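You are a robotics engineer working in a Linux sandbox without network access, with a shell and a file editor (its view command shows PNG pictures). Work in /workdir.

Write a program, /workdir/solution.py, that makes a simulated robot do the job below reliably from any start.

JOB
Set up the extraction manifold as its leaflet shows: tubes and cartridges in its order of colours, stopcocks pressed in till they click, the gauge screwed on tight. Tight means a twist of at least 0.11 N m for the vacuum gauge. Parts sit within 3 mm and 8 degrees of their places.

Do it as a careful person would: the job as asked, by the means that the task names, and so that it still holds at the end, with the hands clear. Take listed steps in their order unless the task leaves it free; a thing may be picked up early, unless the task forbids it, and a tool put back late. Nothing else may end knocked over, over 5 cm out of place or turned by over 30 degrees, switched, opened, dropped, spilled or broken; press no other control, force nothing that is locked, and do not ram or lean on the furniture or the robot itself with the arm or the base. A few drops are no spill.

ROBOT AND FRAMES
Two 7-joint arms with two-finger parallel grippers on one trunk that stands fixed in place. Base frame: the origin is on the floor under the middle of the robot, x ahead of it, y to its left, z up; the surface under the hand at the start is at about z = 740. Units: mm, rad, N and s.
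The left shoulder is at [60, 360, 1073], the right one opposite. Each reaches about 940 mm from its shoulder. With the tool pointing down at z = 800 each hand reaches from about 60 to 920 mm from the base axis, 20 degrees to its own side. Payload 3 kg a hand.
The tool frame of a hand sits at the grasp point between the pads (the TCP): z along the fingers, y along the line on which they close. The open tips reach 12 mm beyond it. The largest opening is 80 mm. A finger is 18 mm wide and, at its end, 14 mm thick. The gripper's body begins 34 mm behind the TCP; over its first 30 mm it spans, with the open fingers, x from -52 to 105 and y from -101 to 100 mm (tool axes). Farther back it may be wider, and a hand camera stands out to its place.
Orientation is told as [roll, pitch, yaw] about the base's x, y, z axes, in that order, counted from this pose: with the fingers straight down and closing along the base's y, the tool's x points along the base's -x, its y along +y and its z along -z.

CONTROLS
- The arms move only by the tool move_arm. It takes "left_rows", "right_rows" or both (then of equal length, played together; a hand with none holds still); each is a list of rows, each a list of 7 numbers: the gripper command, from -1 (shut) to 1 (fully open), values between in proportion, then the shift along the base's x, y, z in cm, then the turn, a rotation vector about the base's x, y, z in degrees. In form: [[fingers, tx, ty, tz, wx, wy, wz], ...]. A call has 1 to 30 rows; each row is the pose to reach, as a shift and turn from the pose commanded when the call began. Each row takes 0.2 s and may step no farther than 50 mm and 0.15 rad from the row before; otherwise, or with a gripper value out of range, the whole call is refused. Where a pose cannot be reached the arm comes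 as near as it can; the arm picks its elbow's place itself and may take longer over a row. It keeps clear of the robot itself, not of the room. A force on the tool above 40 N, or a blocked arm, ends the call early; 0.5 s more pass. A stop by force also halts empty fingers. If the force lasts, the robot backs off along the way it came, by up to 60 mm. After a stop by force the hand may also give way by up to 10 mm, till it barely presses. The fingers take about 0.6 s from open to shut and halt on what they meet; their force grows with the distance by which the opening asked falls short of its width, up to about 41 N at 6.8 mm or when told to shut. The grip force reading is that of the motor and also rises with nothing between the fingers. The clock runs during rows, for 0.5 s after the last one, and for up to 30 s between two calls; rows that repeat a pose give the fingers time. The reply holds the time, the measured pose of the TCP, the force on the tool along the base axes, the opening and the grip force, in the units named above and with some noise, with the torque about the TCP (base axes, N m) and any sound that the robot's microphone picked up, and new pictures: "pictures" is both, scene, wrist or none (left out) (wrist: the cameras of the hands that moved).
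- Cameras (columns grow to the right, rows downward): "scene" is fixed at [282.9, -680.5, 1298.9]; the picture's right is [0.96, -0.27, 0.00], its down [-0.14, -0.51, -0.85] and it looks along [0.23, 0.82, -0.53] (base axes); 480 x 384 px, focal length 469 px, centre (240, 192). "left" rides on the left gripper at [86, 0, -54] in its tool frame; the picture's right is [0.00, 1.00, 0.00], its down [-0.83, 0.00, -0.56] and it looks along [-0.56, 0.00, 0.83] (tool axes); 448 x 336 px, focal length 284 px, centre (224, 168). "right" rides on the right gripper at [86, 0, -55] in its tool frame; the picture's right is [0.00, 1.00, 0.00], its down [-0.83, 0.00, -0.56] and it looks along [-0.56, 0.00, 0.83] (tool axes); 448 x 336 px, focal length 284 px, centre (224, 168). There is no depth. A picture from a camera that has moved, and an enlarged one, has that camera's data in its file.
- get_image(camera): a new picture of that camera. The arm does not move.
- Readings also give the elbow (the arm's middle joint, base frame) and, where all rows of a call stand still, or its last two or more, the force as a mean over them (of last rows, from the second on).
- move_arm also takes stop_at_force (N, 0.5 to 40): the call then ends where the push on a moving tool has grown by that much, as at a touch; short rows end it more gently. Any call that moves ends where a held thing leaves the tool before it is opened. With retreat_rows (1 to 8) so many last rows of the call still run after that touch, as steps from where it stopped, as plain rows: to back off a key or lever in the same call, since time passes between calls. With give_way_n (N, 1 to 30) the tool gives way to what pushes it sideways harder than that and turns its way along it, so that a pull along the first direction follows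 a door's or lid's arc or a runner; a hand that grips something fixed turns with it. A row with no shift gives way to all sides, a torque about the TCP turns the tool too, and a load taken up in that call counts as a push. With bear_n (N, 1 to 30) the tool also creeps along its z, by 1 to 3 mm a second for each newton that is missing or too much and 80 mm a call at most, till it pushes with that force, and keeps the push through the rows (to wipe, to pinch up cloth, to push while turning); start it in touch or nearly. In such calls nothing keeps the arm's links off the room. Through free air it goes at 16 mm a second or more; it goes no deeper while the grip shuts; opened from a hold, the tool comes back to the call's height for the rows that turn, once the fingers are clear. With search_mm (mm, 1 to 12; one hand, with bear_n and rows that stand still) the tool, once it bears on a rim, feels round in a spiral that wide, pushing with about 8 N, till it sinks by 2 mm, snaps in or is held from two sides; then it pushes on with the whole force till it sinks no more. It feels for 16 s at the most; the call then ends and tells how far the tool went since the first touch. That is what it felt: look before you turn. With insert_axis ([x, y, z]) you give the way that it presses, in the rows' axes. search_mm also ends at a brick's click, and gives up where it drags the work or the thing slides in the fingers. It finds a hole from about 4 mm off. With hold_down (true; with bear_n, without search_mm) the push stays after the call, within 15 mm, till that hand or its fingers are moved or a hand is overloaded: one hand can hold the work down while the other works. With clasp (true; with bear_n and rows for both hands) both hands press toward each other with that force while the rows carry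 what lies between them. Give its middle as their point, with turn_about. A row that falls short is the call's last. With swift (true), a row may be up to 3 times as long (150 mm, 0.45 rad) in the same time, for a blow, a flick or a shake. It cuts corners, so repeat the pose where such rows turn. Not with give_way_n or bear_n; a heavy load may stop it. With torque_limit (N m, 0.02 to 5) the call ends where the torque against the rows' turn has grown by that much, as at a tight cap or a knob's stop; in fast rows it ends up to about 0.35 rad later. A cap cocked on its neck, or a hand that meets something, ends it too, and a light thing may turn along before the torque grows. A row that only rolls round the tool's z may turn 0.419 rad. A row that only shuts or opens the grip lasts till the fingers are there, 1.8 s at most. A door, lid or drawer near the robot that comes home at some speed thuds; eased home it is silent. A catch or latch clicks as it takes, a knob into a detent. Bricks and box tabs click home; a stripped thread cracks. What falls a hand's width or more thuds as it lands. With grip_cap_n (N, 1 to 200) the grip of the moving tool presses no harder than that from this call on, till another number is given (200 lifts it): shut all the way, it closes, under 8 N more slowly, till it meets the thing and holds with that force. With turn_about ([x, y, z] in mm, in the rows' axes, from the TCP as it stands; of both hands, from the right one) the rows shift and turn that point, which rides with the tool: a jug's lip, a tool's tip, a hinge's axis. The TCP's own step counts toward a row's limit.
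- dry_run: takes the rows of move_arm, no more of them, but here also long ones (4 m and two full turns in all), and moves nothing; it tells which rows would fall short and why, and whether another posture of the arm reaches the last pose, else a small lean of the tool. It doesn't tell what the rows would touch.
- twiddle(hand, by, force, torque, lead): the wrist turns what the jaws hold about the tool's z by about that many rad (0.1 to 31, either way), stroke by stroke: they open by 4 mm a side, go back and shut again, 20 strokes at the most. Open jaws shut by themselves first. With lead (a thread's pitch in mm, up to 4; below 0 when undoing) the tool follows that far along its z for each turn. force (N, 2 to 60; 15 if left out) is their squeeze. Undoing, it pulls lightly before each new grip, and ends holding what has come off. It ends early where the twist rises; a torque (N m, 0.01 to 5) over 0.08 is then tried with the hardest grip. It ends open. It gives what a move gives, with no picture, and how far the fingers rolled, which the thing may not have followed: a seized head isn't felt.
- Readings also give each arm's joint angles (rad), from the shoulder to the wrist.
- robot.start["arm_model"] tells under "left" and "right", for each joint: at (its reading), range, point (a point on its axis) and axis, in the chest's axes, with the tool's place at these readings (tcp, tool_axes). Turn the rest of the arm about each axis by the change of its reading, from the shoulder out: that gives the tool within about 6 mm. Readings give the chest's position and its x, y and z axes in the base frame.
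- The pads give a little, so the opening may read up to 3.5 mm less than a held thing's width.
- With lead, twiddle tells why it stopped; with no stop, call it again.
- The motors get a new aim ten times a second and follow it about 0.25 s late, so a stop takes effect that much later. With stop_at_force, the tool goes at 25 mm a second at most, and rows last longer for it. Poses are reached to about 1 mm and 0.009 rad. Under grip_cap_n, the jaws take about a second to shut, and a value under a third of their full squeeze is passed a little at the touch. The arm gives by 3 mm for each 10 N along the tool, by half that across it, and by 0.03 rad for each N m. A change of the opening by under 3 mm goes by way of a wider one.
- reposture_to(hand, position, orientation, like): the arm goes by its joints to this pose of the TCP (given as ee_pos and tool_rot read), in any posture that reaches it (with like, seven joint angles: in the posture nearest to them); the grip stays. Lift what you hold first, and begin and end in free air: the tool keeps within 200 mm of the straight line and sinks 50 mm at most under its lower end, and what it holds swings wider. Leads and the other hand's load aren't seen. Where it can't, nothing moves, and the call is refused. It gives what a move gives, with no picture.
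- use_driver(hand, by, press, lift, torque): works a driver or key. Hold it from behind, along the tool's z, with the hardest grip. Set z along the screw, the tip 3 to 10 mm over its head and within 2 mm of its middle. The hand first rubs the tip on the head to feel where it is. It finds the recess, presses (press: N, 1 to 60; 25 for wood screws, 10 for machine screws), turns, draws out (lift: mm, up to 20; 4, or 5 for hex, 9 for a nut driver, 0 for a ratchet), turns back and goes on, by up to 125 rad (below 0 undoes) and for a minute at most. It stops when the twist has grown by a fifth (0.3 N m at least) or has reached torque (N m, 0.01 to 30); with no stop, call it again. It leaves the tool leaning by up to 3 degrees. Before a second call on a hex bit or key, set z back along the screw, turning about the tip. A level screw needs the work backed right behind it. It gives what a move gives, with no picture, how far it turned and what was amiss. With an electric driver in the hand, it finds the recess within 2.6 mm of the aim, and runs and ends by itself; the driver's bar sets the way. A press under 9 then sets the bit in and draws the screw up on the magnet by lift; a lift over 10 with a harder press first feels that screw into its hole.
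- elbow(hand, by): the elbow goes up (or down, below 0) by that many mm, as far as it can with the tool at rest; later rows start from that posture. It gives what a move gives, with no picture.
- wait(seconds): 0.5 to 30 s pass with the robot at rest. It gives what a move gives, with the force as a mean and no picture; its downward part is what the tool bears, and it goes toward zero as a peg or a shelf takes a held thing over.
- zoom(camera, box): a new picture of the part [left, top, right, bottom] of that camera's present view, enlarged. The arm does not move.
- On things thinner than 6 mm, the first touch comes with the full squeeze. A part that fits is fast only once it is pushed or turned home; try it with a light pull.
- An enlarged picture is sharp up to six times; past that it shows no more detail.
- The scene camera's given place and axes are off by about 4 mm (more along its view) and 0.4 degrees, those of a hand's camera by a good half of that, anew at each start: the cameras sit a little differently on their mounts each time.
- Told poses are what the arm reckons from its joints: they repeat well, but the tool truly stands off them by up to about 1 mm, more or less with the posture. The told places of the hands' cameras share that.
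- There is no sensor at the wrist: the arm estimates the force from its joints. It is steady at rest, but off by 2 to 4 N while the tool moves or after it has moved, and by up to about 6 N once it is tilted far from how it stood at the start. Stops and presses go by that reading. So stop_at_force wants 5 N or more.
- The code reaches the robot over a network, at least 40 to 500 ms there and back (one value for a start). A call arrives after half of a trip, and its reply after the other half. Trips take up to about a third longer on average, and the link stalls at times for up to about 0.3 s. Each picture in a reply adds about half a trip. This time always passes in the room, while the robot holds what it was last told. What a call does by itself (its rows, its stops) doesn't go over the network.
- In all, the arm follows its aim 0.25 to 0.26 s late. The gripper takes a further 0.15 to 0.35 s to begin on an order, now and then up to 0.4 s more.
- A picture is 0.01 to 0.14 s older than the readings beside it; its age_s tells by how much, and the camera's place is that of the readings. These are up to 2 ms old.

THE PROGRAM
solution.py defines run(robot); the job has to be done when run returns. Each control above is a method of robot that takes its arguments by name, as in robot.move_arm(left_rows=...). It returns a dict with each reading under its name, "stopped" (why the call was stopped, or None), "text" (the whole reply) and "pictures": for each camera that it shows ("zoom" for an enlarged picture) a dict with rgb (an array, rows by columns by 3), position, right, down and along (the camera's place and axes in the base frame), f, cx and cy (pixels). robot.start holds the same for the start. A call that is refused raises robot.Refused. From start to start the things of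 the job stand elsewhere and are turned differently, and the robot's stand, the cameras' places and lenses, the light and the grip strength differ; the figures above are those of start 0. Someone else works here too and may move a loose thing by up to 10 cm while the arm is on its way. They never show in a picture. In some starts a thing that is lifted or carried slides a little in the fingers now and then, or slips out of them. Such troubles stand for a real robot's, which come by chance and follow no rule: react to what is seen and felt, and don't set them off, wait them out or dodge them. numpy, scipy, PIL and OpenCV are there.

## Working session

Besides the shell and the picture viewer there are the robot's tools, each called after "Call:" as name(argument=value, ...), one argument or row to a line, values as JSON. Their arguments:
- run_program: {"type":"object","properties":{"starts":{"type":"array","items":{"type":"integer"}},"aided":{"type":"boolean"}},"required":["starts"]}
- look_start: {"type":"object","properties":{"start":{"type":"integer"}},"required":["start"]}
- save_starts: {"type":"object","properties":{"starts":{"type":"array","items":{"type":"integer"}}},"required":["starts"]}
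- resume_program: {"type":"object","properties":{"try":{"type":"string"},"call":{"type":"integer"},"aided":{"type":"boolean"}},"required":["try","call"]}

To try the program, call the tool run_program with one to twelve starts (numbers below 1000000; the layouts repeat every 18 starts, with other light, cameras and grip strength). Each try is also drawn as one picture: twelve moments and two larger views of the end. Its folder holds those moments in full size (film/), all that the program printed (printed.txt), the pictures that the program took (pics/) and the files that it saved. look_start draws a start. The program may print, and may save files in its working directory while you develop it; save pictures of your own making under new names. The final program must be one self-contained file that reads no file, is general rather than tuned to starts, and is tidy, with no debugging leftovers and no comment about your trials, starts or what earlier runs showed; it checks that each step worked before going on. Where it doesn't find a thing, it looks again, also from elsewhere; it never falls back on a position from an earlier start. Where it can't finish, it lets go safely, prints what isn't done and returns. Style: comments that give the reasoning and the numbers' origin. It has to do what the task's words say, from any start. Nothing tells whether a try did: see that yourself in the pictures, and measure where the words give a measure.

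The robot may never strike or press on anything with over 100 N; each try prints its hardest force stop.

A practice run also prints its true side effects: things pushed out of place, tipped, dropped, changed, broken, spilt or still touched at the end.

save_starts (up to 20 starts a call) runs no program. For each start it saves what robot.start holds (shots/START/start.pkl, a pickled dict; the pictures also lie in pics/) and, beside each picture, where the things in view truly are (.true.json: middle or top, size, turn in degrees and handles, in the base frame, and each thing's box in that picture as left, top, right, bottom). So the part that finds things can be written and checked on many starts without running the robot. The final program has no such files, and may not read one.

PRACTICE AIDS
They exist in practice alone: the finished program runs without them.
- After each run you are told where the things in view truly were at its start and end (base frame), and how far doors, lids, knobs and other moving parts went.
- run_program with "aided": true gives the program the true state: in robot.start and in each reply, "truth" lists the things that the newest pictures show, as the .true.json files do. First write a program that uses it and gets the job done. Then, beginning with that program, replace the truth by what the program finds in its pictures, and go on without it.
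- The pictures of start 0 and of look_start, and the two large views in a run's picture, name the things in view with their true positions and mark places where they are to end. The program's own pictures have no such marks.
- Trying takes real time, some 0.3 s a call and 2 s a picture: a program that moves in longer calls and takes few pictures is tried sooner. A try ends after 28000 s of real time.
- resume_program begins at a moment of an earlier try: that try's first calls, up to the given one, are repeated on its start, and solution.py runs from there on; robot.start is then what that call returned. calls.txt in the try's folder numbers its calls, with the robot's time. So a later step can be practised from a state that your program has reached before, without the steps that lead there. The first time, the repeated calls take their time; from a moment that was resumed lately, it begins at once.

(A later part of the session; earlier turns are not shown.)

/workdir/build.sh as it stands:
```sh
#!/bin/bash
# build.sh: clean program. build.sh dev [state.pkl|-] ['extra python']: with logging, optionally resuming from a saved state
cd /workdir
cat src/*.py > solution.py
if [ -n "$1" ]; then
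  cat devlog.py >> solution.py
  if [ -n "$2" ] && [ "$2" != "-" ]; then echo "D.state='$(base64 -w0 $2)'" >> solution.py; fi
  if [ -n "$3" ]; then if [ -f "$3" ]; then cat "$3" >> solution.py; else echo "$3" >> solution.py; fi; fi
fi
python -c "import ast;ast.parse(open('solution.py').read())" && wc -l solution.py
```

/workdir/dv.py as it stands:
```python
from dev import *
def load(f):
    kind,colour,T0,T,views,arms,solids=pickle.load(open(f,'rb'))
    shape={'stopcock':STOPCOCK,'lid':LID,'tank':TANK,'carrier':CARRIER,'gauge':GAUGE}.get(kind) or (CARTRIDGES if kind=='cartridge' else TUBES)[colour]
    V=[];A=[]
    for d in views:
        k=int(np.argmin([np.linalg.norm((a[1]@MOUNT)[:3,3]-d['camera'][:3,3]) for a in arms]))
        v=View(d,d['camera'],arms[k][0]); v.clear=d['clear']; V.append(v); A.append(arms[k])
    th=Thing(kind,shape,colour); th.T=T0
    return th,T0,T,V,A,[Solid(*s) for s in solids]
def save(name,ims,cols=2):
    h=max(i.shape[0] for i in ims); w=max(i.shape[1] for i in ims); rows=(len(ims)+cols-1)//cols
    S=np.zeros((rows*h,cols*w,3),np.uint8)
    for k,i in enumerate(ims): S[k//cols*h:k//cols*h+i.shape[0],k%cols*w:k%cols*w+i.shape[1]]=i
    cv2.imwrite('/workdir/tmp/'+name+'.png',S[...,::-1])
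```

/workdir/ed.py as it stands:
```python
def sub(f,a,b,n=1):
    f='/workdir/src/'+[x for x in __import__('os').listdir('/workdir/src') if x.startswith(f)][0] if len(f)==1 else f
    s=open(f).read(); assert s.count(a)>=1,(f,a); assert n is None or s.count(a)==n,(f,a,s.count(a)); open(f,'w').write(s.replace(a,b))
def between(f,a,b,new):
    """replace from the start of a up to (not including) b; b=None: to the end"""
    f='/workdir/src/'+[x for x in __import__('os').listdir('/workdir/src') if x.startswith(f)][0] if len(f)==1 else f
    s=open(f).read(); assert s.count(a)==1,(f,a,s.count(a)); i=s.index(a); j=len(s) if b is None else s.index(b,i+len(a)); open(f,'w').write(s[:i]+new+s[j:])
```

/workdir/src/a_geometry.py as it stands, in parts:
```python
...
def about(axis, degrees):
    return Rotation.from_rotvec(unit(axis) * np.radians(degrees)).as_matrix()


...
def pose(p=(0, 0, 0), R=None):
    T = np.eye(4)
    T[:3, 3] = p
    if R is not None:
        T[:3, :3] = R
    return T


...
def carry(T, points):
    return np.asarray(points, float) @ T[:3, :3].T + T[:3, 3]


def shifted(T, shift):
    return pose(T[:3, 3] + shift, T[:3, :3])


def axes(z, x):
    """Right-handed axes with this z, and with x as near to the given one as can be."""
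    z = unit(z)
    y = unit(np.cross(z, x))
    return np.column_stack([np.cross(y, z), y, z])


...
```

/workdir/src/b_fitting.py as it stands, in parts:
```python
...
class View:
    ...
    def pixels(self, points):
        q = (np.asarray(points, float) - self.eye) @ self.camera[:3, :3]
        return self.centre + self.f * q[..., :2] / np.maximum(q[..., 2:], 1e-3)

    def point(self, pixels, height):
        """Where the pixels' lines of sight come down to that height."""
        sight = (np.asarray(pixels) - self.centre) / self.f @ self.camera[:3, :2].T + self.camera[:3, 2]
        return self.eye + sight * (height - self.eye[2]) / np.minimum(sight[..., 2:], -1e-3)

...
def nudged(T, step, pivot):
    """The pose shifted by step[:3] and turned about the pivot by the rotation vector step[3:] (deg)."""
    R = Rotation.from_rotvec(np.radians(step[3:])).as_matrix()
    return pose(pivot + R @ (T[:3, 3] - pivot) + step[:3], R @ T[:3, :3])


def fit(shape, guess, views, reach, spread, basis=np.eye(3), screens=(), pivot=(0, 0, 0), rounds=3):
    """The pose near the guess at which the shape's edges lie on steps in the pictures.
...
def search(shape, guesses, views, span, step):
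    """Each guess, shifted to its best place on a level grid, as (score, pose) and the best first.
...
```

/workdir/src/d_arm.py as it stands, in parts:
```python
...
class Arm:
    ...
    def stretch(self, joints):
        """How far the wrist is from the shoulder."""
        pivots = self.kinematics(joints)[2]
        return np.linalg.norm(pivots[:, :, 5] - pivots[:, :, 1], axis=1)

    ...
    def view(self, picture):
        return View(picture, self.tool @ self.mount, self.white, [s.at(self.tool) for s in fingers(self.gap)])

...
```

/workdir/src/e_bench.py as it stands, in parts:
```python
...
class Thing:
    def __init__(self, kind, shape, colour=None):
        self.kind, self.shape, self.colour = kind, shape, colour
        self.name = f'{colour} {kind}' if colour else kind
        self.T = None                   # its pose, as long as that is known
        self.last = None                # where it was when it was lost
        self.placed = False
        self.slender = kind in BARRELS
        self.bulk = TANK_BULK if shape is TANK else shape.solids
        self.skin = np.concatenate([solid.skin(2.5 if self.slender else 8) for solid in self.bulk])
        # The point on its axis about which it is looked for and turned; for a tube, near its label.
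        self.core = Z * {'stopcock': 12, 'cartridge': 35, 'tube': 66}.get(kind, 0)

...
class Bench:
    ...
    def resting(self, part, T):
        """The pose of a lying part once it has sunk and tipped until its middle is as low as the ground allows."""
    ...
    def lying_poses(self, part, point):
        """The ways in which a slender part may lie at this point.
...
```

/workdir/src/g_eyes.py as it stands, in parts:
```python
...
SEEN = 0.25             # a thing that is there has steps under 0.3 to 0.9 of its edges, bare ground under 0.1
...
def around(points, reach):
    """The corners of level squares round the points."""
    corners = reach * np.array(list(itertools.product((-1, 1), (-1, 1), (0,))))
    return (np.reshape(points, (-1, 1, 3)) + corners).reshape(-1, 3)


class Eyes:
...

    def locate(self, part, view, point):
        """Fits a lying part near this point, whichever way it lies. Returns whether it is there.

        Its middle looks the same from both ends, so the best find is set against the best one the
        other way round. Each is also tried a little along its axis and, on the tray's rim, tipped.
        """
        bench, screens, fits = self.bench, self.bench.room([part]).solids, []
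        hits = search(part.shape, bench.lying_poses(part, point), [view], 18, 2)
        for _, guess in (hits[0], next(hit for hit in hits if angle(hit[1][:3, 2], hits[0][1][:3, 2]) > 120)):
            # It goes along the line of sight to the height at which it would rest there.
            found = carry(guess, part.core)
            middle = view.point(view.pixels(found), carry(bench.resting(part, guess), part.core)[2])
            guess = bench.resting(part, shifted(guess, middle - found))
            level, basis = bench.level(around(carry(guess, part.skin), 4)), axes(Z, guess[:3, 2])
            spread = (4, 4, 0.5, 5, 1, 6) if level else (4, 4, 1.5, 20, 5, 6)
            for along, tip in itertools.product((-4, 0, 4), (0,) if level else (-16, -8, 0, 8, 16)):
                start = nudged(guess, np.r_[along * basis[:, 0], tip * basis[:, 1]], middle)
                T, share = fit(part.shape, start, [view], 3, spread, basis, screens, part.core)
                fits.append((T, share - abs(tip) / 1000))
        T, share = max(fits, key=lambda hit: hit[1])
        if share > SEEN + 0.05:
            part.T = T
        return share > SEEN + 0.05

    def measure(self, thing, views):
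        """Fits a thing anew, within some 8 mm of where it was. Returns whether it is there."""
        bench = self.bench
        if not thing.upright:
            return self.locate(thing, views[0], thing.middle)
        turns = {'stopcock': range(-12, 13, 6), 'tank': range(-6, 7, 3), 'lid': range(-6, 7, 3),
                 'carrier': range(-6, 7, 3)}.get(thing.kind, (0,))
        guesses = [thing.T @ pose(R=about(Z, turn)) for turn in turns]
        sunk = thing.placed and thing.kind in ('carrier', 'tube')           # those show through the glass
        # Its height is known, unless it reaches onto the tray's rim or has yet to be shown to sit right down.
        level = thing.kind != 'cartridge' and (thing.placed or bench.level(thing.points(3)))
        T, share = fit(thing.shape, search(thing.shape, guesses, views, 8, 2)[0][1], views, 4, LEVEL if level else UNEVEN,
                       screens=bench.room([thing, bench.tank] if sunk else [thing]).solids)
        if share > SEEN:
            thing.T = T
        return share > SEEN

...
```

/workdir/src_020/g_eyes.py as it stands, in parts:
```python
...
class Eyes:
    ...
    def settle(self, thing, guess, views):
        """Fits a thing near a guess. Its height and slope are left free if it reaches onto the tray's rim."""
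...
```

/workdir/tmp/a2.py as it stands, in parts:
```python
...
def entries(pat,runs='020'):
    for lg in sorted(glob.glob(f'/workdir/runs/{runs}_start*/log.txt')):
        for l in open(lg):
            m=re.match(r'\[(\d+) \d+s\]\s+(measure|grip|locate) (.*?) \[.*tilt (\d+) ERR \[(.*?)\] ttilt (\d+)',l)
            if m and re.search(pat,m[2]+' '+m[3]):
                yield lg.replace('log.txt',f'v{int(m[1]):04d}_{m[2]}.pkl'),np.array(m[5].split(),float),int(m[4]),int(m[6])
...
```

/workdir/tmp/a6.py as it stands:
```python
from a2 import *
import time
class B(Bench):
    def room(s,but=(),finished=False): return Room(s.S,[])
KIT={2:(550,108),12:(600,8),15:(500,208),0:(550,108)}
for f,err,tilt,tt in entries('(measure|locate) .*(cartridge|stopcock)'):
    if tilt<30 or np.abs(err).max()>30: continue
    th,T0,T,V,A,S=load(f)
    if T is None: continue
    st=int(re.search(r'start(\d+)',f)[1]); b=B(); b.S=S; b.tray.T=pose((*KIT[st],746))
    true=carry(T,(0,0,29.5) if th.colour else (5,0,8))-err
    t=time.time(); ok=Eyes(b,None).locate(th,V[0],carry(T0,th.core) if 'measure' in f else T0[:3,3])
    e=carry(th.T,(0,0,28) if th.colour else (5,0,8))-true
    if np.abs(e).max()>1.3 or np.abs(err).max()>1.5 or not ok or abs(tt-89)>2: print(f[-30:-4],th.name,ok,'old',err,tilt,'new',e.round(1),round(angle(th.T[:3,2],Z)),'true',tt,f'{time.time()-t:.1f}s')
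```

View /workdir/tmp/a1.png

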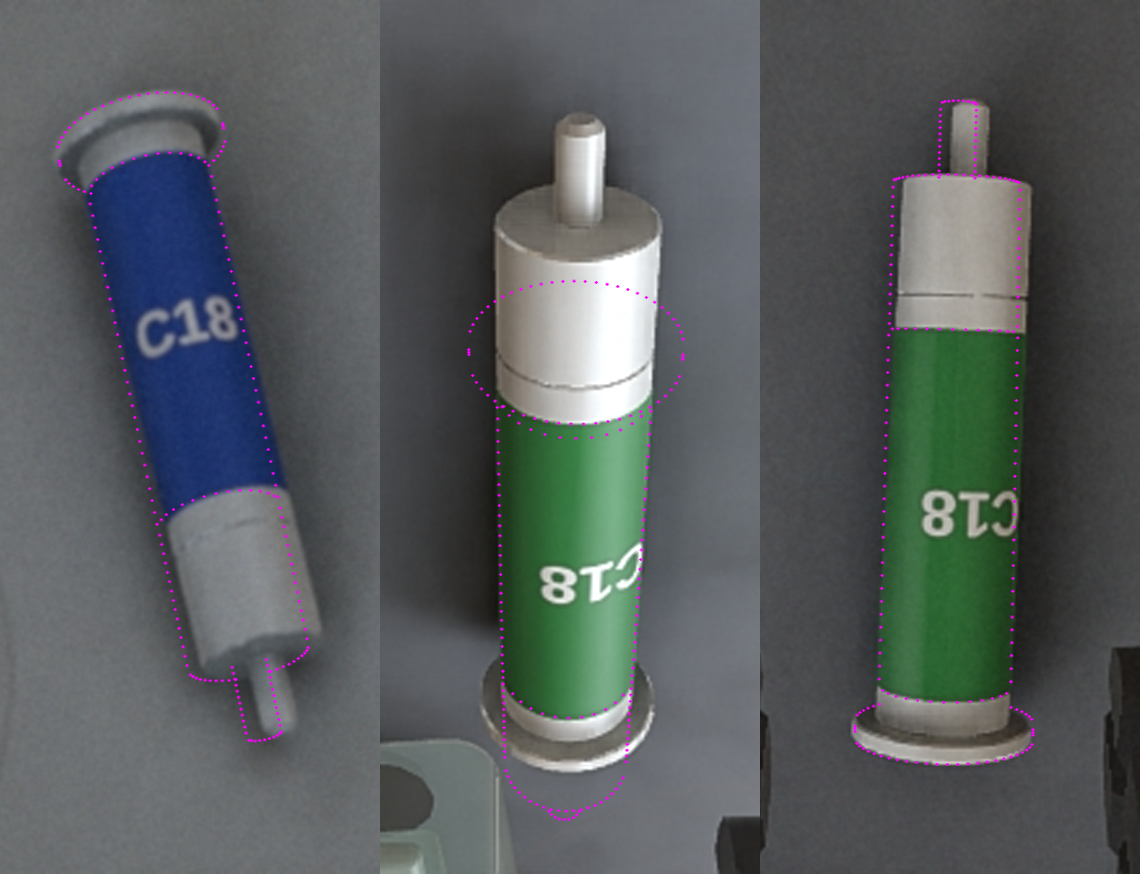

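```bash
cd /workdir && python - <<'E'
from ed import *
between('g','    def locate(self, part, view, point):','    def measure(self, thing, views):','''    def settle(self, part, guess, view):
        """The best fit of a lying part from a rough guess, and its share. On the tray's rim it may lie tipped."""
        bench, screens, fits = self.bench, self.bench.room([part]).solids, []
        # It goes along the line of sight to the height at which it would rest there.
        found = carry(guess, part.core)
        middle = view.point(view.pixels(found), carry(bench.resting(part, guess), part.core)[2])
        guess = bench.resting(part, shifted(guess, middle - found))
        level, basis = bench.level(around(carry(guess, part.skin), 4)), axes(Z, guess[:3, 2])
        spread = (4, 4, 0.5, 5, 1, 6) if level else (4, 4, 1.5, 20, 5, 6)
        for tip in (0,) if level else (0, -8, 8, -16, 16):
            T = nudged(guess, np.r_[0, 0, 0, tip * basis[:, 1]], middle)
            for reach in (6, 3):
                T, share = fit(part.shape, T, [view], reach, spread, basis, screens, part.core)
            fits.append((T, share - abs(tip) / 1000))
        return max(fits, key=lambda hit: hit[1])

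    def locate(self, part, view, point):
        """Fits a lying part near this point, whichever way it lies. Returns whether it is there.

        Its middle looks the same from both ends, so the best find is set against itself turned round.
        """
        guess = search(part.shape, self.bench.lying_poses(part, point), [view], 18, 2)[0][1]
        first = self.settle(part, guess, view)
        second = self.settle(part, first[0] @ pose(2 * part.core, about(X, 180)), view)
        T, share = max(first, second, key=lambda hit: hit[1])
        if share > SEEN + 0.05:
            part.T = T
        return share > SEEN + 0.05

''')
sub('e','''        # The point on its axis about which it is looked for and turned; for a tube, near its label.
        self.core = Z * {'stopcock': 12, 'cartridge': 35, 'tube': 66}.get(kind, 0)''','''        # The point on its axis about which it is looked for and turned: the middle of its coloured stretch.
        self.core = Z * {'stopcock': 12.5, 'cartridge': 39, 'tube': 75}.get(kind, 0)''')
E
cat dev.py | head -30; ./build.sh; cd tmp; sed -i 's/if np.abs(e).max()>1.3/sh=SH[-1]; SH.clear()\n    if True or np.abs(e).max()>1.3/; s/^import time/import time, dev\nSH=[]\n_s=Eyes.settle\ndef st(s,*a):\n    r=_s(s,*a); SS.append(round(r[1],2)); SH.append(r[1]); return r\nEyes.settle=st; SS=[]/; s/f.{time.time()-t:.1f}s.)/SS[-2:],f"{time.time()-t:.1f}s")/' a6.py; python a6.py | cut -c1-170 | awk '{print}' | sed 's/np.float64//g' | tail -100
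```

```text
"""Development helpers: load src modules into one namespace."""
import glob, pickle, sys, json, time
for f in sorted(glob.glob('/workdir/src/*.py')): exec(compile(open(f).read(),f,'exec'))
from meas import sheet, ld
np.set_printoptions(suppress=True,precision=2,linewidth=170)
NOM=pose((86,0,-54.5),np.array([[0,1,0],[-.8268,0,-.5625],[-.5625,0,.8268]]).T)
NOM[:3,:3]=Rotation.from_matrix(NOM[:3,:3]).as_matrix()
def told(s,h): return pose(s[h+'_ee_pos'],Rotation.from_euler('xyz',s[h+'_tool_rot']).as_matrix()@DOWN)
def which(c,s): return min(['left','right'],key=lambda h:np.linalg.norm(np.array(s[h+'_ee_pos'])-c['position']))
def draw(view,items,scale=1,screens=()):
    im=cv2.resize(view.rgb,None,fx=scale,fy=scale,interpolation=cv2.INTER_CUBIC)
    for sh,T in items:
        e=sh.outline(carry(inverse(T),view.eye)); P=carry(T,e[:,0]); P=P[view.shows(P,screens)]
        for u in view.pixels(P)*scale-.5: cv2.circle(im,tuple(int(x*16) for x in u),14,(255,0,255),-1,cv2.LINE_AA,4)
    return im
def show(T): return f"{T[:3,3].round(2)} r{np.degrees(rotvec(T[:3,:3])).round(2)}"
def _pads(gap,yb=9.72,x=8.75,zt=12.0,zr=-5.4,rho=4.0,yr=8.4):
    s=Shape()
    for k in (-1,1):
        y=lambda d:k*(gap/2+d)
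        s.line((x,y(yb),-5),(x,y(yb),7),-k*Y,DARK,step=.6)
        m=unit([66,0,80])
        s.line(np.array([x-rho,y(2.5),zt-rho])+rho*m,np.array([x-rho,y(9),zt-rho])+rho*m,-Z,DARK,step=.5)
        s.line((-x,y(2),zr),(-x,y(7.5),zr),Z,DARK,step=.5)
        s.line((-7.5,y(yr),zr),(7.5,y(yr),zr),-k*Y,DARK,step=1)
    return s
def mounts(i):
    s=pickle.load(open(f'/workdir/shots/{i}/start.pkl','rb')); M={}
    for h in ['right','left']:
        c=s['pictures'][h]
1940 solution.py
ns/020_start0/v0014_locate yellow cartridge True old [-0.3  1.  -0.1] 88 new [ 0.3  1.1 -0.2] 87 true 88 [0.68, 0.29] 0.5s
ns/020_start0/v0015_locate green cartridge True old [ 0.2  1.3 -0.2] 89 new [ 0.2  1.3 -0.6] 89 true 88 [0.67, 0.22] 0.3s
ns/020_start0/v0016_locate blue cartridge True old [-0.5  1.1 -0.3] 87 new [-0.1  1.5  0. ] 88 true 88 [0.76, 0.35] 0.4s
ns/020_start0/v0017_locate stopcock True old [ 0.6  1.1 -0.2] 90 new [ 0.6  1.1 -0.1] 90 true 90 [0.41, 0.16] 0.6s
ns/020_start0/v0018_locate stopcock True old [ 0.2  0.4 -5.6] 122 new [ 0.3  1.2 -0.2] 124 true 124 [0.49, 0.29] 0.9s
ns/020_start0/v0024_locate stopcock True old [-0.6 -0.  -0.3] 90 new [-0.5  0.  -0.2] 89 true 90 [0.45, 0.2] 0.5s
s/020_start0/v0178_measure stopcock True old [0.2 0.8 0.1] 90 new [0.2 0.8 0.1] 90 true 90 [0.54, 0.26] 0.5s
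ns/020_start0/v0191_locate stopcock True old [-0.2  0.3  0.1] 91 new [-0.2  0.3  0.5] 91 true 90 [0.43, 0.23] 0.5s
s/020_start0/v0195_measure stopcock True old [0.3 0.3 0.2] 91 new [0.3 0.3 0.3] 91 true 90 [0.57, 0.29] 0.6s
s/020_start0/v0231_measure stopcock True old [ 0.7  0.3 -0.6] 90 new [ 0.5  0.4 -0.8] 89 true 90 [0.45, 0.18] 0.6s
ns/020_start0/v0245_locate stopcock True old [-0.9 -0.3 -0.3] 91 new [-0.8 -0.3 -0.1] 91 true 90 [0.35, 0.19] 0.5s
s/020_start0/v0247_measure stopcock True old [-0.1 -0.  -0.2] 90 new [-0.   0.  -0.5] 90 true 90 [0.42, 0.25] 0.5s
s/020_start0/v0284_measure green cartridge True old [ 0.5  0.2 -0.1] 88 new [ 0.6  0.3 -0. ] 88 true 88 [0.65, 0.39] 0.3s
ns/020_start0/v0298_locate green cartridge True old [-0.5 -0.7 -0.4] 87 new [-0.5 -0.7 -0.8] 86 true 88 [0.78, 0.34] 0.3s
s/020_start0/v0302_measure green cartridge True old [ 0.1 -0.1 -0.4] 88 new [-0.2  0.2  0.2] 89 true 88 [0.74, 0.37] 0.3s
ns/020_start0/v0316_locate green cartridge True old [-0.6  0.  -0.2] 88 new [-0.6 -0.  -0.6] 87 true 88 [0.75, 0.34] 0.3s
s/020_start0/v0320_measure green cartridge True old [ 0.   0.6 -0.5] 89 new [-0.2  0.8 -0.1] 89 true 88 [0.72, 0.33] 0.3s
ns/020_start0/v0334_locate green cartridge True old [-0.9 -0.1 -0.4] 87 new [-0.9 -0.1 -0.6] 87 true 88 [0.75, 0.33] 0.3s
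s/020_start0/v0338_measure stopcock True old [-0.4 -0.3 -0.2] 127 new [-0.4 -1.2  1.4] 124 true 123 [0.46, 0.25] 0.9s
s/020_start0/v0352_measure stopcock True old [-0.7  0.5  0.3] 119 new [-0.7  0.5  0.1] 119 true 120 [0.51, 0.29] 0.9s
ns/020_start0/v0366_locate stopcock True old [-1.1 -0.6  0.1] 90 new [-1.1 -0.6  0.5] 91 true 90 [0.37, 0.2] 0.5s
s/020_start0/v0371_measure stopcock True old [-0.4 -0.1  0.3] 91 new [-0.4 -0.1  0.4] 91 true 90 [0.5, 0.25] 0.6s
s/020_start0/v0410_measure red cartridge True old [-0.8  0.1 -0.7] 88 new [-0.6 -0.1 -0.4] 89 true 88 [0.73, 0.33] 0.6s
ns/020_start0/v0422_locate red cartridge True old [-0.1 -0.3 -0.4] 88 new [-0.1 -0.3 -0.8] 87 true 88 [0.79, 0.35] 0.3s
s/020_start12/v0014_locate red cartridge True old [ 1.4 -1.5  0. ] 89 new [ 1.3 -1.7  0.3] 90 true 88 [0.61, 0.29] 0.3s
s/020_start12/v0015_locate yellow cartridge True old [ 1.2 -1.5 -0.2] 88 new [ 1.2 -1.5 -0.2] 87 true 88 [0.68, 0.31] 0.3s
s/020_start12/v0016_locate blue cartridge True old [ 0.8 -2.4 -0.1] 88 new [ 0.8 -2.3  0.1] 89 true 88 [0.7, 0.42] 0.3s
s/020_start12/v0017_locate stopcock True old [ 1.2 -1.  -0.3] 90 new [ 1.2 -1.  -0.3] 89 true 90 [0.54, 0.29] 0.4s
s/020_start12/v0018_locate stopcock True old [ 1.2 -0.9 -0.4] 90 new [ 1.2 -0.9 -0.3] 90 true 90 [0.44, 0.22] 0.4s
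s/020_start12/v0019_locate stopcock True old [ 1. -1.  0.] 90 new [ 1.  -1.   0.1] 90 true 90 [0.46, 0.19] 0.5s
s/020_start12/v0020_locate stopcock True old [ 1.2 -1.2 -0.1] 90 new [ 1.1 -1.3  0. ] 90 true 90 [0.43, 0.33] 0.5s
s/020_start12/v0025_locate green cartridge True old [-24.4   5.3  -0.1] 87 new [-24.7   5.8  -0.1] 87 true 96 [0.38, 0.4] 0.4s
/020_start12/v0133_measure stopcock True old [-1.  -0.1 -0. ] 90 new [-1.  -0.1  0. ] 89 true 90 [0.54, 0.3] 0.5s
s/020_start12/v0145_locate stopcock True old [ 0.1 -1.3 -0.1] 90 new [ 0.1 -1.3  0.1] 90 true 90 [0.46, 0.23] 0.4s
/020_start12/v0147_measure red cartridge True old [-0.  -0.3  0.1] 89 new [-0.3 -0.5  0.6] 90 true 88 [0.7, 0.32] 0.3s
s/020_start12/v0160_locate red cartridge True old [-0.6  0.9 -0.1] 88 new [-0.6  0.9 -0. ] 88 true 88 [0.71, 0.31] 0.3s
/020_start12/v0199_measure stopcock True old [-0.3  0.1  0.1] 90 new [-0.3  0.1  0.3] 90 true 90 [0.53, 0.31] 0.5s
/020_start12/v0247_measure stopcock True old [-0.1  0.1 -0.1] 90 new [-0.1  0.1 -0.3] 90 true 90 [0.46, 0.23] 0.5s
/020_start12/v0285_measure stopcock True old [-0.5  0.3  0. ] 90 new [-0.6  0.3  0.2] 90 true 90 [0.5, 0.25] 0.5s
s/020_start12/v0297_locate stopcock True old [-0.5 -0.9 -0.2] 90 new [-0.5 -0.9 -0. ] 90 true 90 [0.47, 0.22] 0.5s
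/020_start12/v0300_measure stopcock True old [-0.2  0.6  0.1] 90 new [-0.2  0.6  0.1] 91 true 90 [0.49, 0.22] 0.6s
/020_start12/v0335_measure yellow cartridge True old [-0.7 -0.3  0. ] 88 new [-0.8 -0.3  0.4] 89 true 88 [0.69, 0.37] 0.3s
/020_start12/v0344_measure stopcock True old [-0.4  1.3  0.2] 90 new [-0.4  1.3  0.2] 90 true 90 [0.48, 0.21] 0.6s
s/020_start12/v0356_locate stopcock True old [-0.7  0.8 -0.2] 90 new [-0.7  0.8 -0.1] 91 true 90 [0.5, 0.22] 0.5s
/020_start12/v0358_measure stopcock True old [-0.4 -0.1 -0.2] 90 new [-0.3 -0.1 -0.5] 90 true 90 [0.44, 0.24] 0.6s
/020_start12/v0421_measure stopcock True old [-0.5 -0.6 -0.2] 90 new [-0.4 -0.6 -0.6] 90 true 90 [0.43, 0.23] 0.6s
s/020_start12/v0462_locate yellow cartridge True old [ 0.4 -1.4 -0.3] 87 new [ 0.4 -1.4 -0.3] 86 true 88 [0.68, 0.31] 0.3s
/020_start12/v0464_measure yellow cartridge True old [-0.3 -0.2 -0.4] 88 new [-0.4 -0.2 -0.3] 89 true 88 [0.61, 0.37] 0.4s
/020_start12/v0482_measure green cartridge True old [-22.1   3.   -0.4] 88 new [-0.4 -0.6 -0.1] 95 true 96 [0.67, 0.34] 0.5s
/020_start12/v0500_measure red cartridge True old [-0.1  0.5 -0.5] 88 new [-0.1  0.6 -0.4] 88 true 88 [0.68, 0.4] 0.4s
s/020_start12/v0511_locate red cartridge True old [-0.9 -0.1 -0.1] 88 new [-0.8 -0.2 -0.1] 87 true 88 [0.65, 0.52] 0.3s
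/020_start12/v0513_measure red cartridge True old [-0.  -0.6 -0.6] 88 new [-0.1 -0.5 -0.7] 88 true 88 [0.62, 0.5] 0.3s
/020_start12/v0548_measure blue cartridge True old [-0.2 -0.4 -0.3] 88 new [-0.2 -0.3 -0.2] 88 true 88 [0.68, 0.42] 0.4s
s/020_start15/v0013_locate red cartridge True old [-0.8  0.1 -0.1] 89 new [-0.8  0.1  0. ] 89 true 88 [0.66, 0.41] 0.3s
s/020_start15/v0014_locate yellow cartridge True old [-0.8  0.2 -0.2] 87 new [-0.8  0.1 -0.2] 87 true 88 [0.63, 0.28] 0.3s
s/020_start15/v0015_locate green cartridge True old [-4.7  2.5 -7. ] 97 new [-0.9  0.1  1.3] 99 true 97 [0.66, 0.34] 0.6s
s/020_start15/v0016_locate blue cartridge True old [-0.6 -0.1 -0.1] 88 new [-0.5 -0.1 -0.1] 88 true 88 [0.66, 0.37] 0.3s
s/020_start15/v0017_locate stopcock True old [-1.1 -0.   1.6] 87 new [-0.4 -0.2 -0.1] 87 true 90 [0.34, 0.22] 0.8s
s/020_start15/v0018_locate stopcock True old [-0.5 -0.1 -0.5] 90 new [-0.5 -0.1 -0.6] 91 true 90 [0.42, 0.19] 0.5s
s/020_start15/v0019_locate stopcock True old [-0.6 -0.  -0.3] 90 new [-0.6 -0.  -0.2] 90 true 90 [0.45, 0.2] 0.5s
s/020_start15/v0023_locate stopcock True old [ 0.3  1.5 -0.3] 90 new [0.9 1.6 0.7] 91 true 90 [0.47, 0.29] 0.8s
/020_start15/v0132_measure stopcock True old [ 0.   0.1 -0.1] 90 new [-0.   0.1  0.1] 90 true 90 [0.5, 0.22] 0.5s
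/020_start15/v0168_measure stopcock True old [-0.   0.4 -0.2] 90 new [-0.   0.4 -0.2] 90 true 90 [0.49, 0.36] 0.7s
/020_start15/v0204_measure stopcock True old [ 0.  -0.6  0.1] 90 new [-0.  -0.6  0.3] 90 true 90 [0.49, 0.26] 0.5s
/020_start15/v0236_measure stopcock True old [ 1.2 -0.8  1.5] 92 new [ 1.2 -0.8  1.5] 92 true 90 [0.47, 0.33] 0.9s
s/020_start15/v0249_locate stopcock True old [-0.1 -0.3 -0.3] 90 new [-0.1 -0.3 -0.2] 90 true 90 [0.43, 0.18] 0.5s
/020_start15/v0253_measure stopcock True old [ 0.  -0.1 -0.3] 90 new [ 0.1 -0.1 -0.7] 90 true 90 [0.46, 0.21] 0.6s
/020_start15/v0291_measure yellow cartridge True old [-0.1  0.8 -0.4] 87 new [-0.1  0.7 -0.4] 87 true 88 [0.68, 0.4] 0.3s
/020_start15/v0313_measure green cartridge True old [-0.9 -0.6 -4.1] 95 new [-0.2 -0.1  0.9] 99 true 97 [0.78, 0.39] 0.7s
ns/020_start2/v0013_locate yellow cartridge True old [ 0.4  2.3 -4.1] 84 new [ 0.8  2.  -2.9] 86 true 84 [0.56, 0.27] 0.6s
ns/020_start2/v0014_locate blue cartridge False old [1.4 2.1 0. ] 88 new [ -5.2 -13.8  26. ] 0 true 88 [0.28, 0.13] 0.3s
ns/020_start2/v0015_locate stopcock True old [ 1.   0.9 -0.5] 89 new [ 1.   0.9 -0.6] 89 true 90 [0.44, 0.22] 0.6s
ns/020_start2/v0016_locate stopcock True old [ 1.4  1.4 -0.2] 90 new [2.2 1.6 2. ] 91 true 90 [0.45, 0.27] 0.8s
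ns/020_start2/v0017_locate stopcock True old [ 1.2  1.  -0.5] 90 new [ 1.2  1.  -0.6] 90 true 90 [0.4, 0.2] 0.5s
ns/020_start2/v0021_locate green cartridge True old [ 0.8 -1.2 -0. ] 88 new [-0.6 -1.   0.1] 88 true 88 [0.84, 0.21] 0.3s
ns/020_start2/v0022_locate stopcock True old [-0.3 -1.3 -0.1] 90 new [-0.3 -1.3  0.1] 90 true 90 [0.45, 0.26] 0.6s
ns/020_start2/v0027_locate red cartridge True old [-0.4 -1.7 -0.1] 88 new [-0.4 -1.7 -0.1] 89 true 88 [0.72, 0.34] 0.4s
s/020_start2/v0133_measure stopcock True old [ 0.2  0.2 -0.2] 90 new [ 0.2  0.2 -0.3] 89 true 90 [0.59, 0.3] 0.6s
ns/020_start2/v0145_locate stopcock True old [ 0.4 -0.4  0.3] 91 new [ 0.4 -0.3  0.9] 91 true 90 [0.44, 0.23] 0.6s
s/020_start2/v0148_measure red cartridge True old [11.6 -4.7 -0.1] 88 new [-0.1  0.3 -0.4] 88 true 88 [0.72, 0.36] 0.3s
s/020_start2/v0150_measure red cartridge True old [11.6 -4.7 -0.1] 88 new [-0.2  0.5 -0.9] 87 true 88 [0.7, 0.32] 0.4s
s/020_start2/v0152_measure red cartridge True old [11.6 -4.7 -0.1] 88 new [-0.4  0.4 -1.1] 88 true 88 [0.65, 0.37] 0.4s
ns/020_start2/v0156_locate red cartridge True old [-1.5  0.  -0.1] 87 new [-1.5  0.   0.1] 85 true 88 [0.76, 0.29] 0.3s
s/020_start2/v0158_measure red cartridge True old [-0.3  0.5 -0.3] 88 new [-0.3  0.4 -0.4] 88 true 88 [0.69, 0.28] 0.3s
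ns/020_start2/v0170_locate red cartridge True old [-0.3  0.3 -0.5] 88 new [-0.3  0.3 -1. ] 87 true 88 [0.7, 0.35] 0.3s
s/020_start2/v0172_measure blue cartridge True old [ 0.5  0.3 -0.2] 89 new [ 0.4  0.2 -0.6] 89 true 88 [0.76, 0.42] 0.4s
ns/020_start2/v0185_locate blue cartridge True old [ 0.2  0.7 -0.5] 87 new [ 0.2  0.8 -1.1] 86 true 88 [0.74, 0.35] 0.3s
s/020_start2/v0228_measure stopcock True old [-0.3 -0.2  0.2] 91 new [-0.3 -0.2  0.1] 90 true 90 [0.57, 0.29] 0.6s
s/020_start2/v0262_measure stopcock True old [ 0.3 -0.2 -0.4] 90 new [ 0.3 -0.1 -0.6] 90 true 90 [0.48, 0.24] 0.5s
s/020_start2/v0297_measure stopcock True old [0.4 0.6 0.5] 90 new [0.4 0.6 0.5] 91 true 90 [0.56, 0.33] 0.8s
s/020_start2/v0329_measure stopcock True old [ 0.5 -0.3 -0.6] 89 new [ 0.5 -0.3 -0.7] 90 true 90 [0.53, 0.25] 0.5s
ns/020_start2/v0341_locate stopcock True old [-0.3 -1.2  0.1] 90 new [-0.2 -1.2  0.6] 91 true 90 [0.38, 0.22] 0.5s
s/020_start2/v0343_measure stopcock True old [ 0.  -0.5  0.3] 91 new [ 0.  -0.5  0.5] 91 true 90 [0.58, 0.29] 0.5s
s/020_start2/v0378_measure yellow cartridge True old [-0.7  0.8 -1.8] 78 new [ 0.   0.1 -0.1] 85 true 85 [0.62, 0.35] 0.6s
s/020_start2/v0412_measure green cartridge True old [-0.2 -0.2  0.1] 89 new [-0.6 -0.2  0.6] 89 true 88 [0.71, 0.34] 0.3s
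ns/020_start2/v0426_locate green cartridge True old [ 2.3  0.1 -0.4] 87 new [ 1.2  0.2 -0.5] 86 true 88 [0.71, 0.28] 0.3s
s/020_start2/v0428_measure green cartridge True old [ 0.8  0.7 -0.8] 88 new [ 0.8  0.7 -0.9] 88 true 88 [0.71, 0.38] 0.3s
s/020_start2/v0468_measure red cartridge True old [-0.6  1.2 -1. ] 88 new [-0.5  1.1 -1. ] 88 true 88 [0.66, 0.51] 0.3s
s/020_start2/v0497_measure blue cartridge True old [ 0.2  0.4 -1. ] 88 new [ 0.2  0.3 -1. ] 88 true 88 [0.7, 0.44] 0.3s
s/020_start2/v0562_measure blue cartridge True old [0.1 0.3 0.5] 88 new [ 0.1  0.5 -0.8] 87 true 88 [0.69, 0.42] 0.3s
```

```bash
cd /workdir/tmp && cat > a10.py <<'E'
from a2 import *
ims=[]
for pat in ['tube','carrier','gauge','lid']:
    L=[f for f,e,t,tt in entries('(grip|measure) .*'+pat,'020')]
    L=[f for f in L if 'start2/' in f]
    print(pat,[f[-20:] for f in L][:6])
    for f in L[:3]:
        th,T0,T,V,A,S=load(f); ims.append(V[0].rgb)
save('a1',ims,3)
E
python a10.py; grep -n -B3 -A14 "left the tool" ../runs/020_start12/log.txt | cut -c1-230 | head -70
```

```text
tube ['t2/v0049_measure.pkl', 'tart2/v0055_grip.pkl', 'tart2/v0057_grip.pkl', 't2/v0064_measure.pkl', 't2/v0066_measure.pkl', 'tart2/v0072_grip.pkl']
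carrier ['t2/v0004_measure.pkl', 't2/v0031_measure.pkl', 'tart2/v0037_grip.pkl', 'tart2/v0039_grip.pkl', 't2/v0046_measure.pkl']
gauge ['t2/v0004_measure.pkl', 't2/v0591_measure.pkl', 'tart2/v0597_grip.pkl', 'tart2/v0599_grip.pkl', 't2/v0605_measure.pkl']
lid ['t2/v0004_measure.pkl', 't2/v0210_measure.pkl', 'tart2/v0216_grip.pkl', 'tart2/v0218_grip.pkl', 't2/v0225_measure.pkl']
172-[335 683s]   measure yellow cartridge [0.68] moved [-1.9  1.3  0.7] [-0.  1.  0.] at [ 453. -397.  749.] tilt 88 ERR [-0.7 -0.3  0. ] ttilt 88
173-[335 683s]   grasp yellow cartridge right cost 2.4 toolz [-0.36 -0.08 -0.93] w 26 axis [-0.92 -0.   -0.4 ] at [26.2  0.  21.4]
174-[340 697s]   holds right p[ 455.4 -396.8  803.6] z[-0.36 -0.08 -0.93] F[-0.4, -0.7, 0.6] gap 13.9 gf 42.1
175:[341 702s]      ! move_arm ['stopped in row 16 (right hand): the held thing left the tool; the commanded pose is now the measured one']
176-[341 702s] TROUBLE <run_path>.Trouble: the yellow cartridge slipped out of the fingers
177-[342 703s] SHIFT stopcock
178-[342 703s] PICK stopcock
179-[344 712s]   measure stopcock [0.47] moved [-1.4  2.3  0.1] [-1.  0.  0.] at [ 510. -372.  746.] tilt 90 ERR [-0.4  1.3  0.2] ttilt 90
180-[344 712s]   grasp stopcock right cost 6.0 toolz [-0.05  0.45 -0.89] w 50 axis [-0.89 -0.   -0.45] at [ 7.3  0.  14.6]
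181-[349 725s]   holds right p[ 513.8 -369.5  802. ] z[-0.05  0.45 -0.89] F[1.7, -0.2, 0.3] gap 27.0 gf 41.7
182-[351 733s]   lower stopcock off [-0.1  0.2  1.3] right p[ 459.9 -414.9  759.1] z[-0.27  0.36 -0.89] F[1.0, 0.2, 2.4] gap 27.0 gf 42.2
183-[356 742s]   locate stopcock [0.49, 0.22] p [ 459. -413.  749.] at [ 454. -417.  746.] tilt 90 ERR [-0.7  0.8 -0.2] ttilt 90
184-[356 742s] PICK stopcock
185-[358 748s]   measure stopcock [0.44] moved [ 0.3 -0.8 -0.1] [-2. -1.  0.] at [ 455. -418.  746.] tilt 90 ERR [-0.4 -0.1 -0.2] ttilt 90
186-[358 748s]   grasp stopcock right cost 2.0 toolz [-0.5  -0.07 -0.86] w 24 axis [-0.86  0.   -0.5 ] at [12.5  0.  18.4]
187-[363 760s]   holds right p[ 465.8 -411.8  801. ] z[-0.5  -0.08 -0.86] F[1.1, 0.6, -0.3] gap 12.8 gf 41.8
188-[364 760s]   grip stopcock [0.47, 0.49] slid [-0.4  0.1  0.6] [-0. -0.  1.] at [ 455. -418.  790.] tilt 90 ERR [-0.3 -0.2 -1.4] ttilt 90
189-[367 769s]   grip stopcock [0.17, 0.23] slid [0. 0. 0.] [0. 0. 0.] at [615. -65. 922.] tilt 0 ERR [-0.3  0.8 -0.4] ttilt 0
--
265-[500 1017s]   grasp red cartridge right cost 4.9 toolz [-0.02  0.69 -0.72] w 26 axis [-0.7   0.   -0.71] at [31.6  0.  45.6]
266-[505 1029s]   holds right p[ 678.7 -513.1  803.7] z[-0.02  0.69 -0.72] F[1.5, 1.1, 0.0] gap 13.9 gf 42.8
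267-[506 1029s]   grip red cartridge [0.5, 0.51] slid [-1.5  0.   0.3] [ 0. -2. -0.] at [ 678. -488.  792.] tilt 86 ERR [-0.1 -0.4 -0.9] ttilt 88
268:[507 1032s]      ! move_arm ['stopped in row 13 (right hand): the held thing left the tool; the commanded pose is now the measured one']
269-[507 1032s] TROUBLE <run_path>.Trouble: the red cartridge slipped out of the fingers
270-[511 1037s]   locate red cartridge [0.67, 0.55] p [ 623. -416.  747.] at [ 609. -398.  749.] tilt 88 ERR [-0.9 -0.1 -0.1] ttilt 88
271-[511 1037s] PICK red cartridge
272-[513 1047s]   measure red cartridge [0.62] moved [ 1.  -0.4 -0.3] [ 0.  0. -0.] at [ 610. -399.  748.] tilt 88 ERR [-0.  -0.6 -0.6] ttilt 88
273-[513 1047s]   grasp red cartridge right cost 5.4 toolz [-0.41  0.5  -0.76] w 26 axis [-0.74 -0.   -0.68] at [33.6  0.  43.9]
274-[518 1059s]   holds right p[ 625.6 -417.5  803.5] z[-0.41  0.51 -0.76] F[1.8, 0.1, -0.8] gap 13.7 gf 41.9
275-[519 1059s]   grip red cartridge [0.53, 0.53] slid [-1.4  0.1  0.4] [ 0. -2. -0.] at [ 611. -399.  791.] tilt 87 ERR [-0.2 -0.2 -1.6] ttilt 88
276-[522 1066s]   grip red cartridge [0.51, 0.61] slid [ 1.   0.1 -0.7] [-0.  3.  0.] at [608.  73. 967.] tilt 3 ERR [0.1 0.1 0.3] ttilt 2
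277-[524 1070s]      ! move_arm ["stopped in row 9 (right hand): the force on the tool changed by as much as was asked; the commanded pose now lies on the row's line, as far along as t"]
278-[524 1070s]   lower red cartridge off [-0.6 -0.4  9.1] right p[598.7  74.1 975.6] z[ 0.73 -0.15 -0.66] F[0.7, -3.0, 0.0] gap 13.7 gf 42.4
279-[526 1071s]   grip red cartridge [0.6, 0.59] slid [-0.2  0.   0.1] [ 0. -1. -0.] at [609.  72. 957.] tilt 0 ERR [0.2 0.3 0. ] ttilt 1
280-[528 1074s]      ! move_arm ["stopped in row 8 (right hand): the force on the tool changed by as much as was asked; the commanded pose now lies on the row's line, as far along as t"]
281-[528 1074s]   lower red cartridge off [ 0.1  0.6 10.2] right p[598.6  74.9 976.6] z[ 0.73 -0.15 -0.66] F[-0.5, -3.3, 1.7] gap 13.7 gf 42.3
282-[531 1078s]      ! move_arm ["stopped in row 8 (right hand): the force on the tool changed by as much as was asked; the commanded pose now lies on the row's line, as far along as t"]
--
315-[583 1158s] PICK gauge
316-[585 1168s]   measure gauge [0.79] moved [0.9 1.2 0.2] [-0.  0. -0.] at [430. 170. 762.] tilt 0 ERR [ 0.7  0.3 -0.1] ttilt 0
317-[585 1168s]   grasp gauge right cost 2.7 toolz [-0. -0. -1.] w 50 axis [ 0. -0. -1.] at [ 0. -0. 33.]
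318:[590 1179s]      ! move_arm ['stopped in row 4 (right hand): the held thing left the tool; the commanded pose is now the measured one']
319-[590 1179s] TROUBLE <run_path>.Trouble: the gauge slipped out of the fingers
320-[593 1183s]   measure gauge [0.85] moved [-0.6  1.9  0. ] [ 0. -0. -0.] at [430. 171. 762.] tilt 0 ERR [0.9 0.3 0. ] ttilt 0
321-[593 1183s] PICK gauge
322-[595 1192s]   measure gauge [0.91] moved [-0.1 -0.7  0.1] [-0.  0. -0.] at [430. 171. 762.] tilt 0 ERR [ 0.8 -0.4  0.1] ttilt 0
323-[595 1192s]   grasp gauge right cost 2.7 toolz [-0. -0. -1.] w 50 axis [ 0. -0. -1.] at [ 0. -0. 33.]
324-[600 1202s]   holds right p[430.2 170.8 824.6] z[-0.   -0.01 -1.  ] F[0.3, -1.7, -0.8] gap 38.9 gf 41.9
325-[601 1202s]   grip gauge [0.96, 0.97] slid [-0.5 -0.  -0.6] [ 0.  0. -0.] at [429. 170. 808.] tilt 0 ERR [1.3 0.5 0.1] ttilt 0
326-[603 1207s]   grip gauge [0.96, 0.96] slid [-0.  -0.1  0.1] [ 0.  0. -0.] at [ 611. -140.  857.] tilt 0 ERR [ 0.7 -0.3  0.7] ttilt 0
327-[605 1212s]      ! move_arm ["stopped in row 9 (right hand): the force on the tool changed by as much as was asked; the commanded pose now lies on the row's line, as far along as t"]
328-[605 1212s]   lower gauge off [-0.5 -0.6  4.3] right p[ 610.4 -141.8  855.1] z[-0.01  0.01 -1.  ] F[1.7, -1.5, 0.9] gap 38.9 gf 41.9
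329-[609 1216s]   measure gauge [0.7] moved [-0.1 -0.3  0.2] [0. 0. 0.] at [ 610. -140.  838.] tilt 0 ERR [ 0.3 -0.4 -0.5] ttilt 0
330-[609 1216s] STEP tighten_gauge state608 cpu 169 pics 124
331-[613 1228s]      ! twiddle ['fingers rolled: 0.698', 'strokes: 1']
332-[615 1237s]      ! twiddle ['fingers rolled: 0.698', 'strokes: 1']
```

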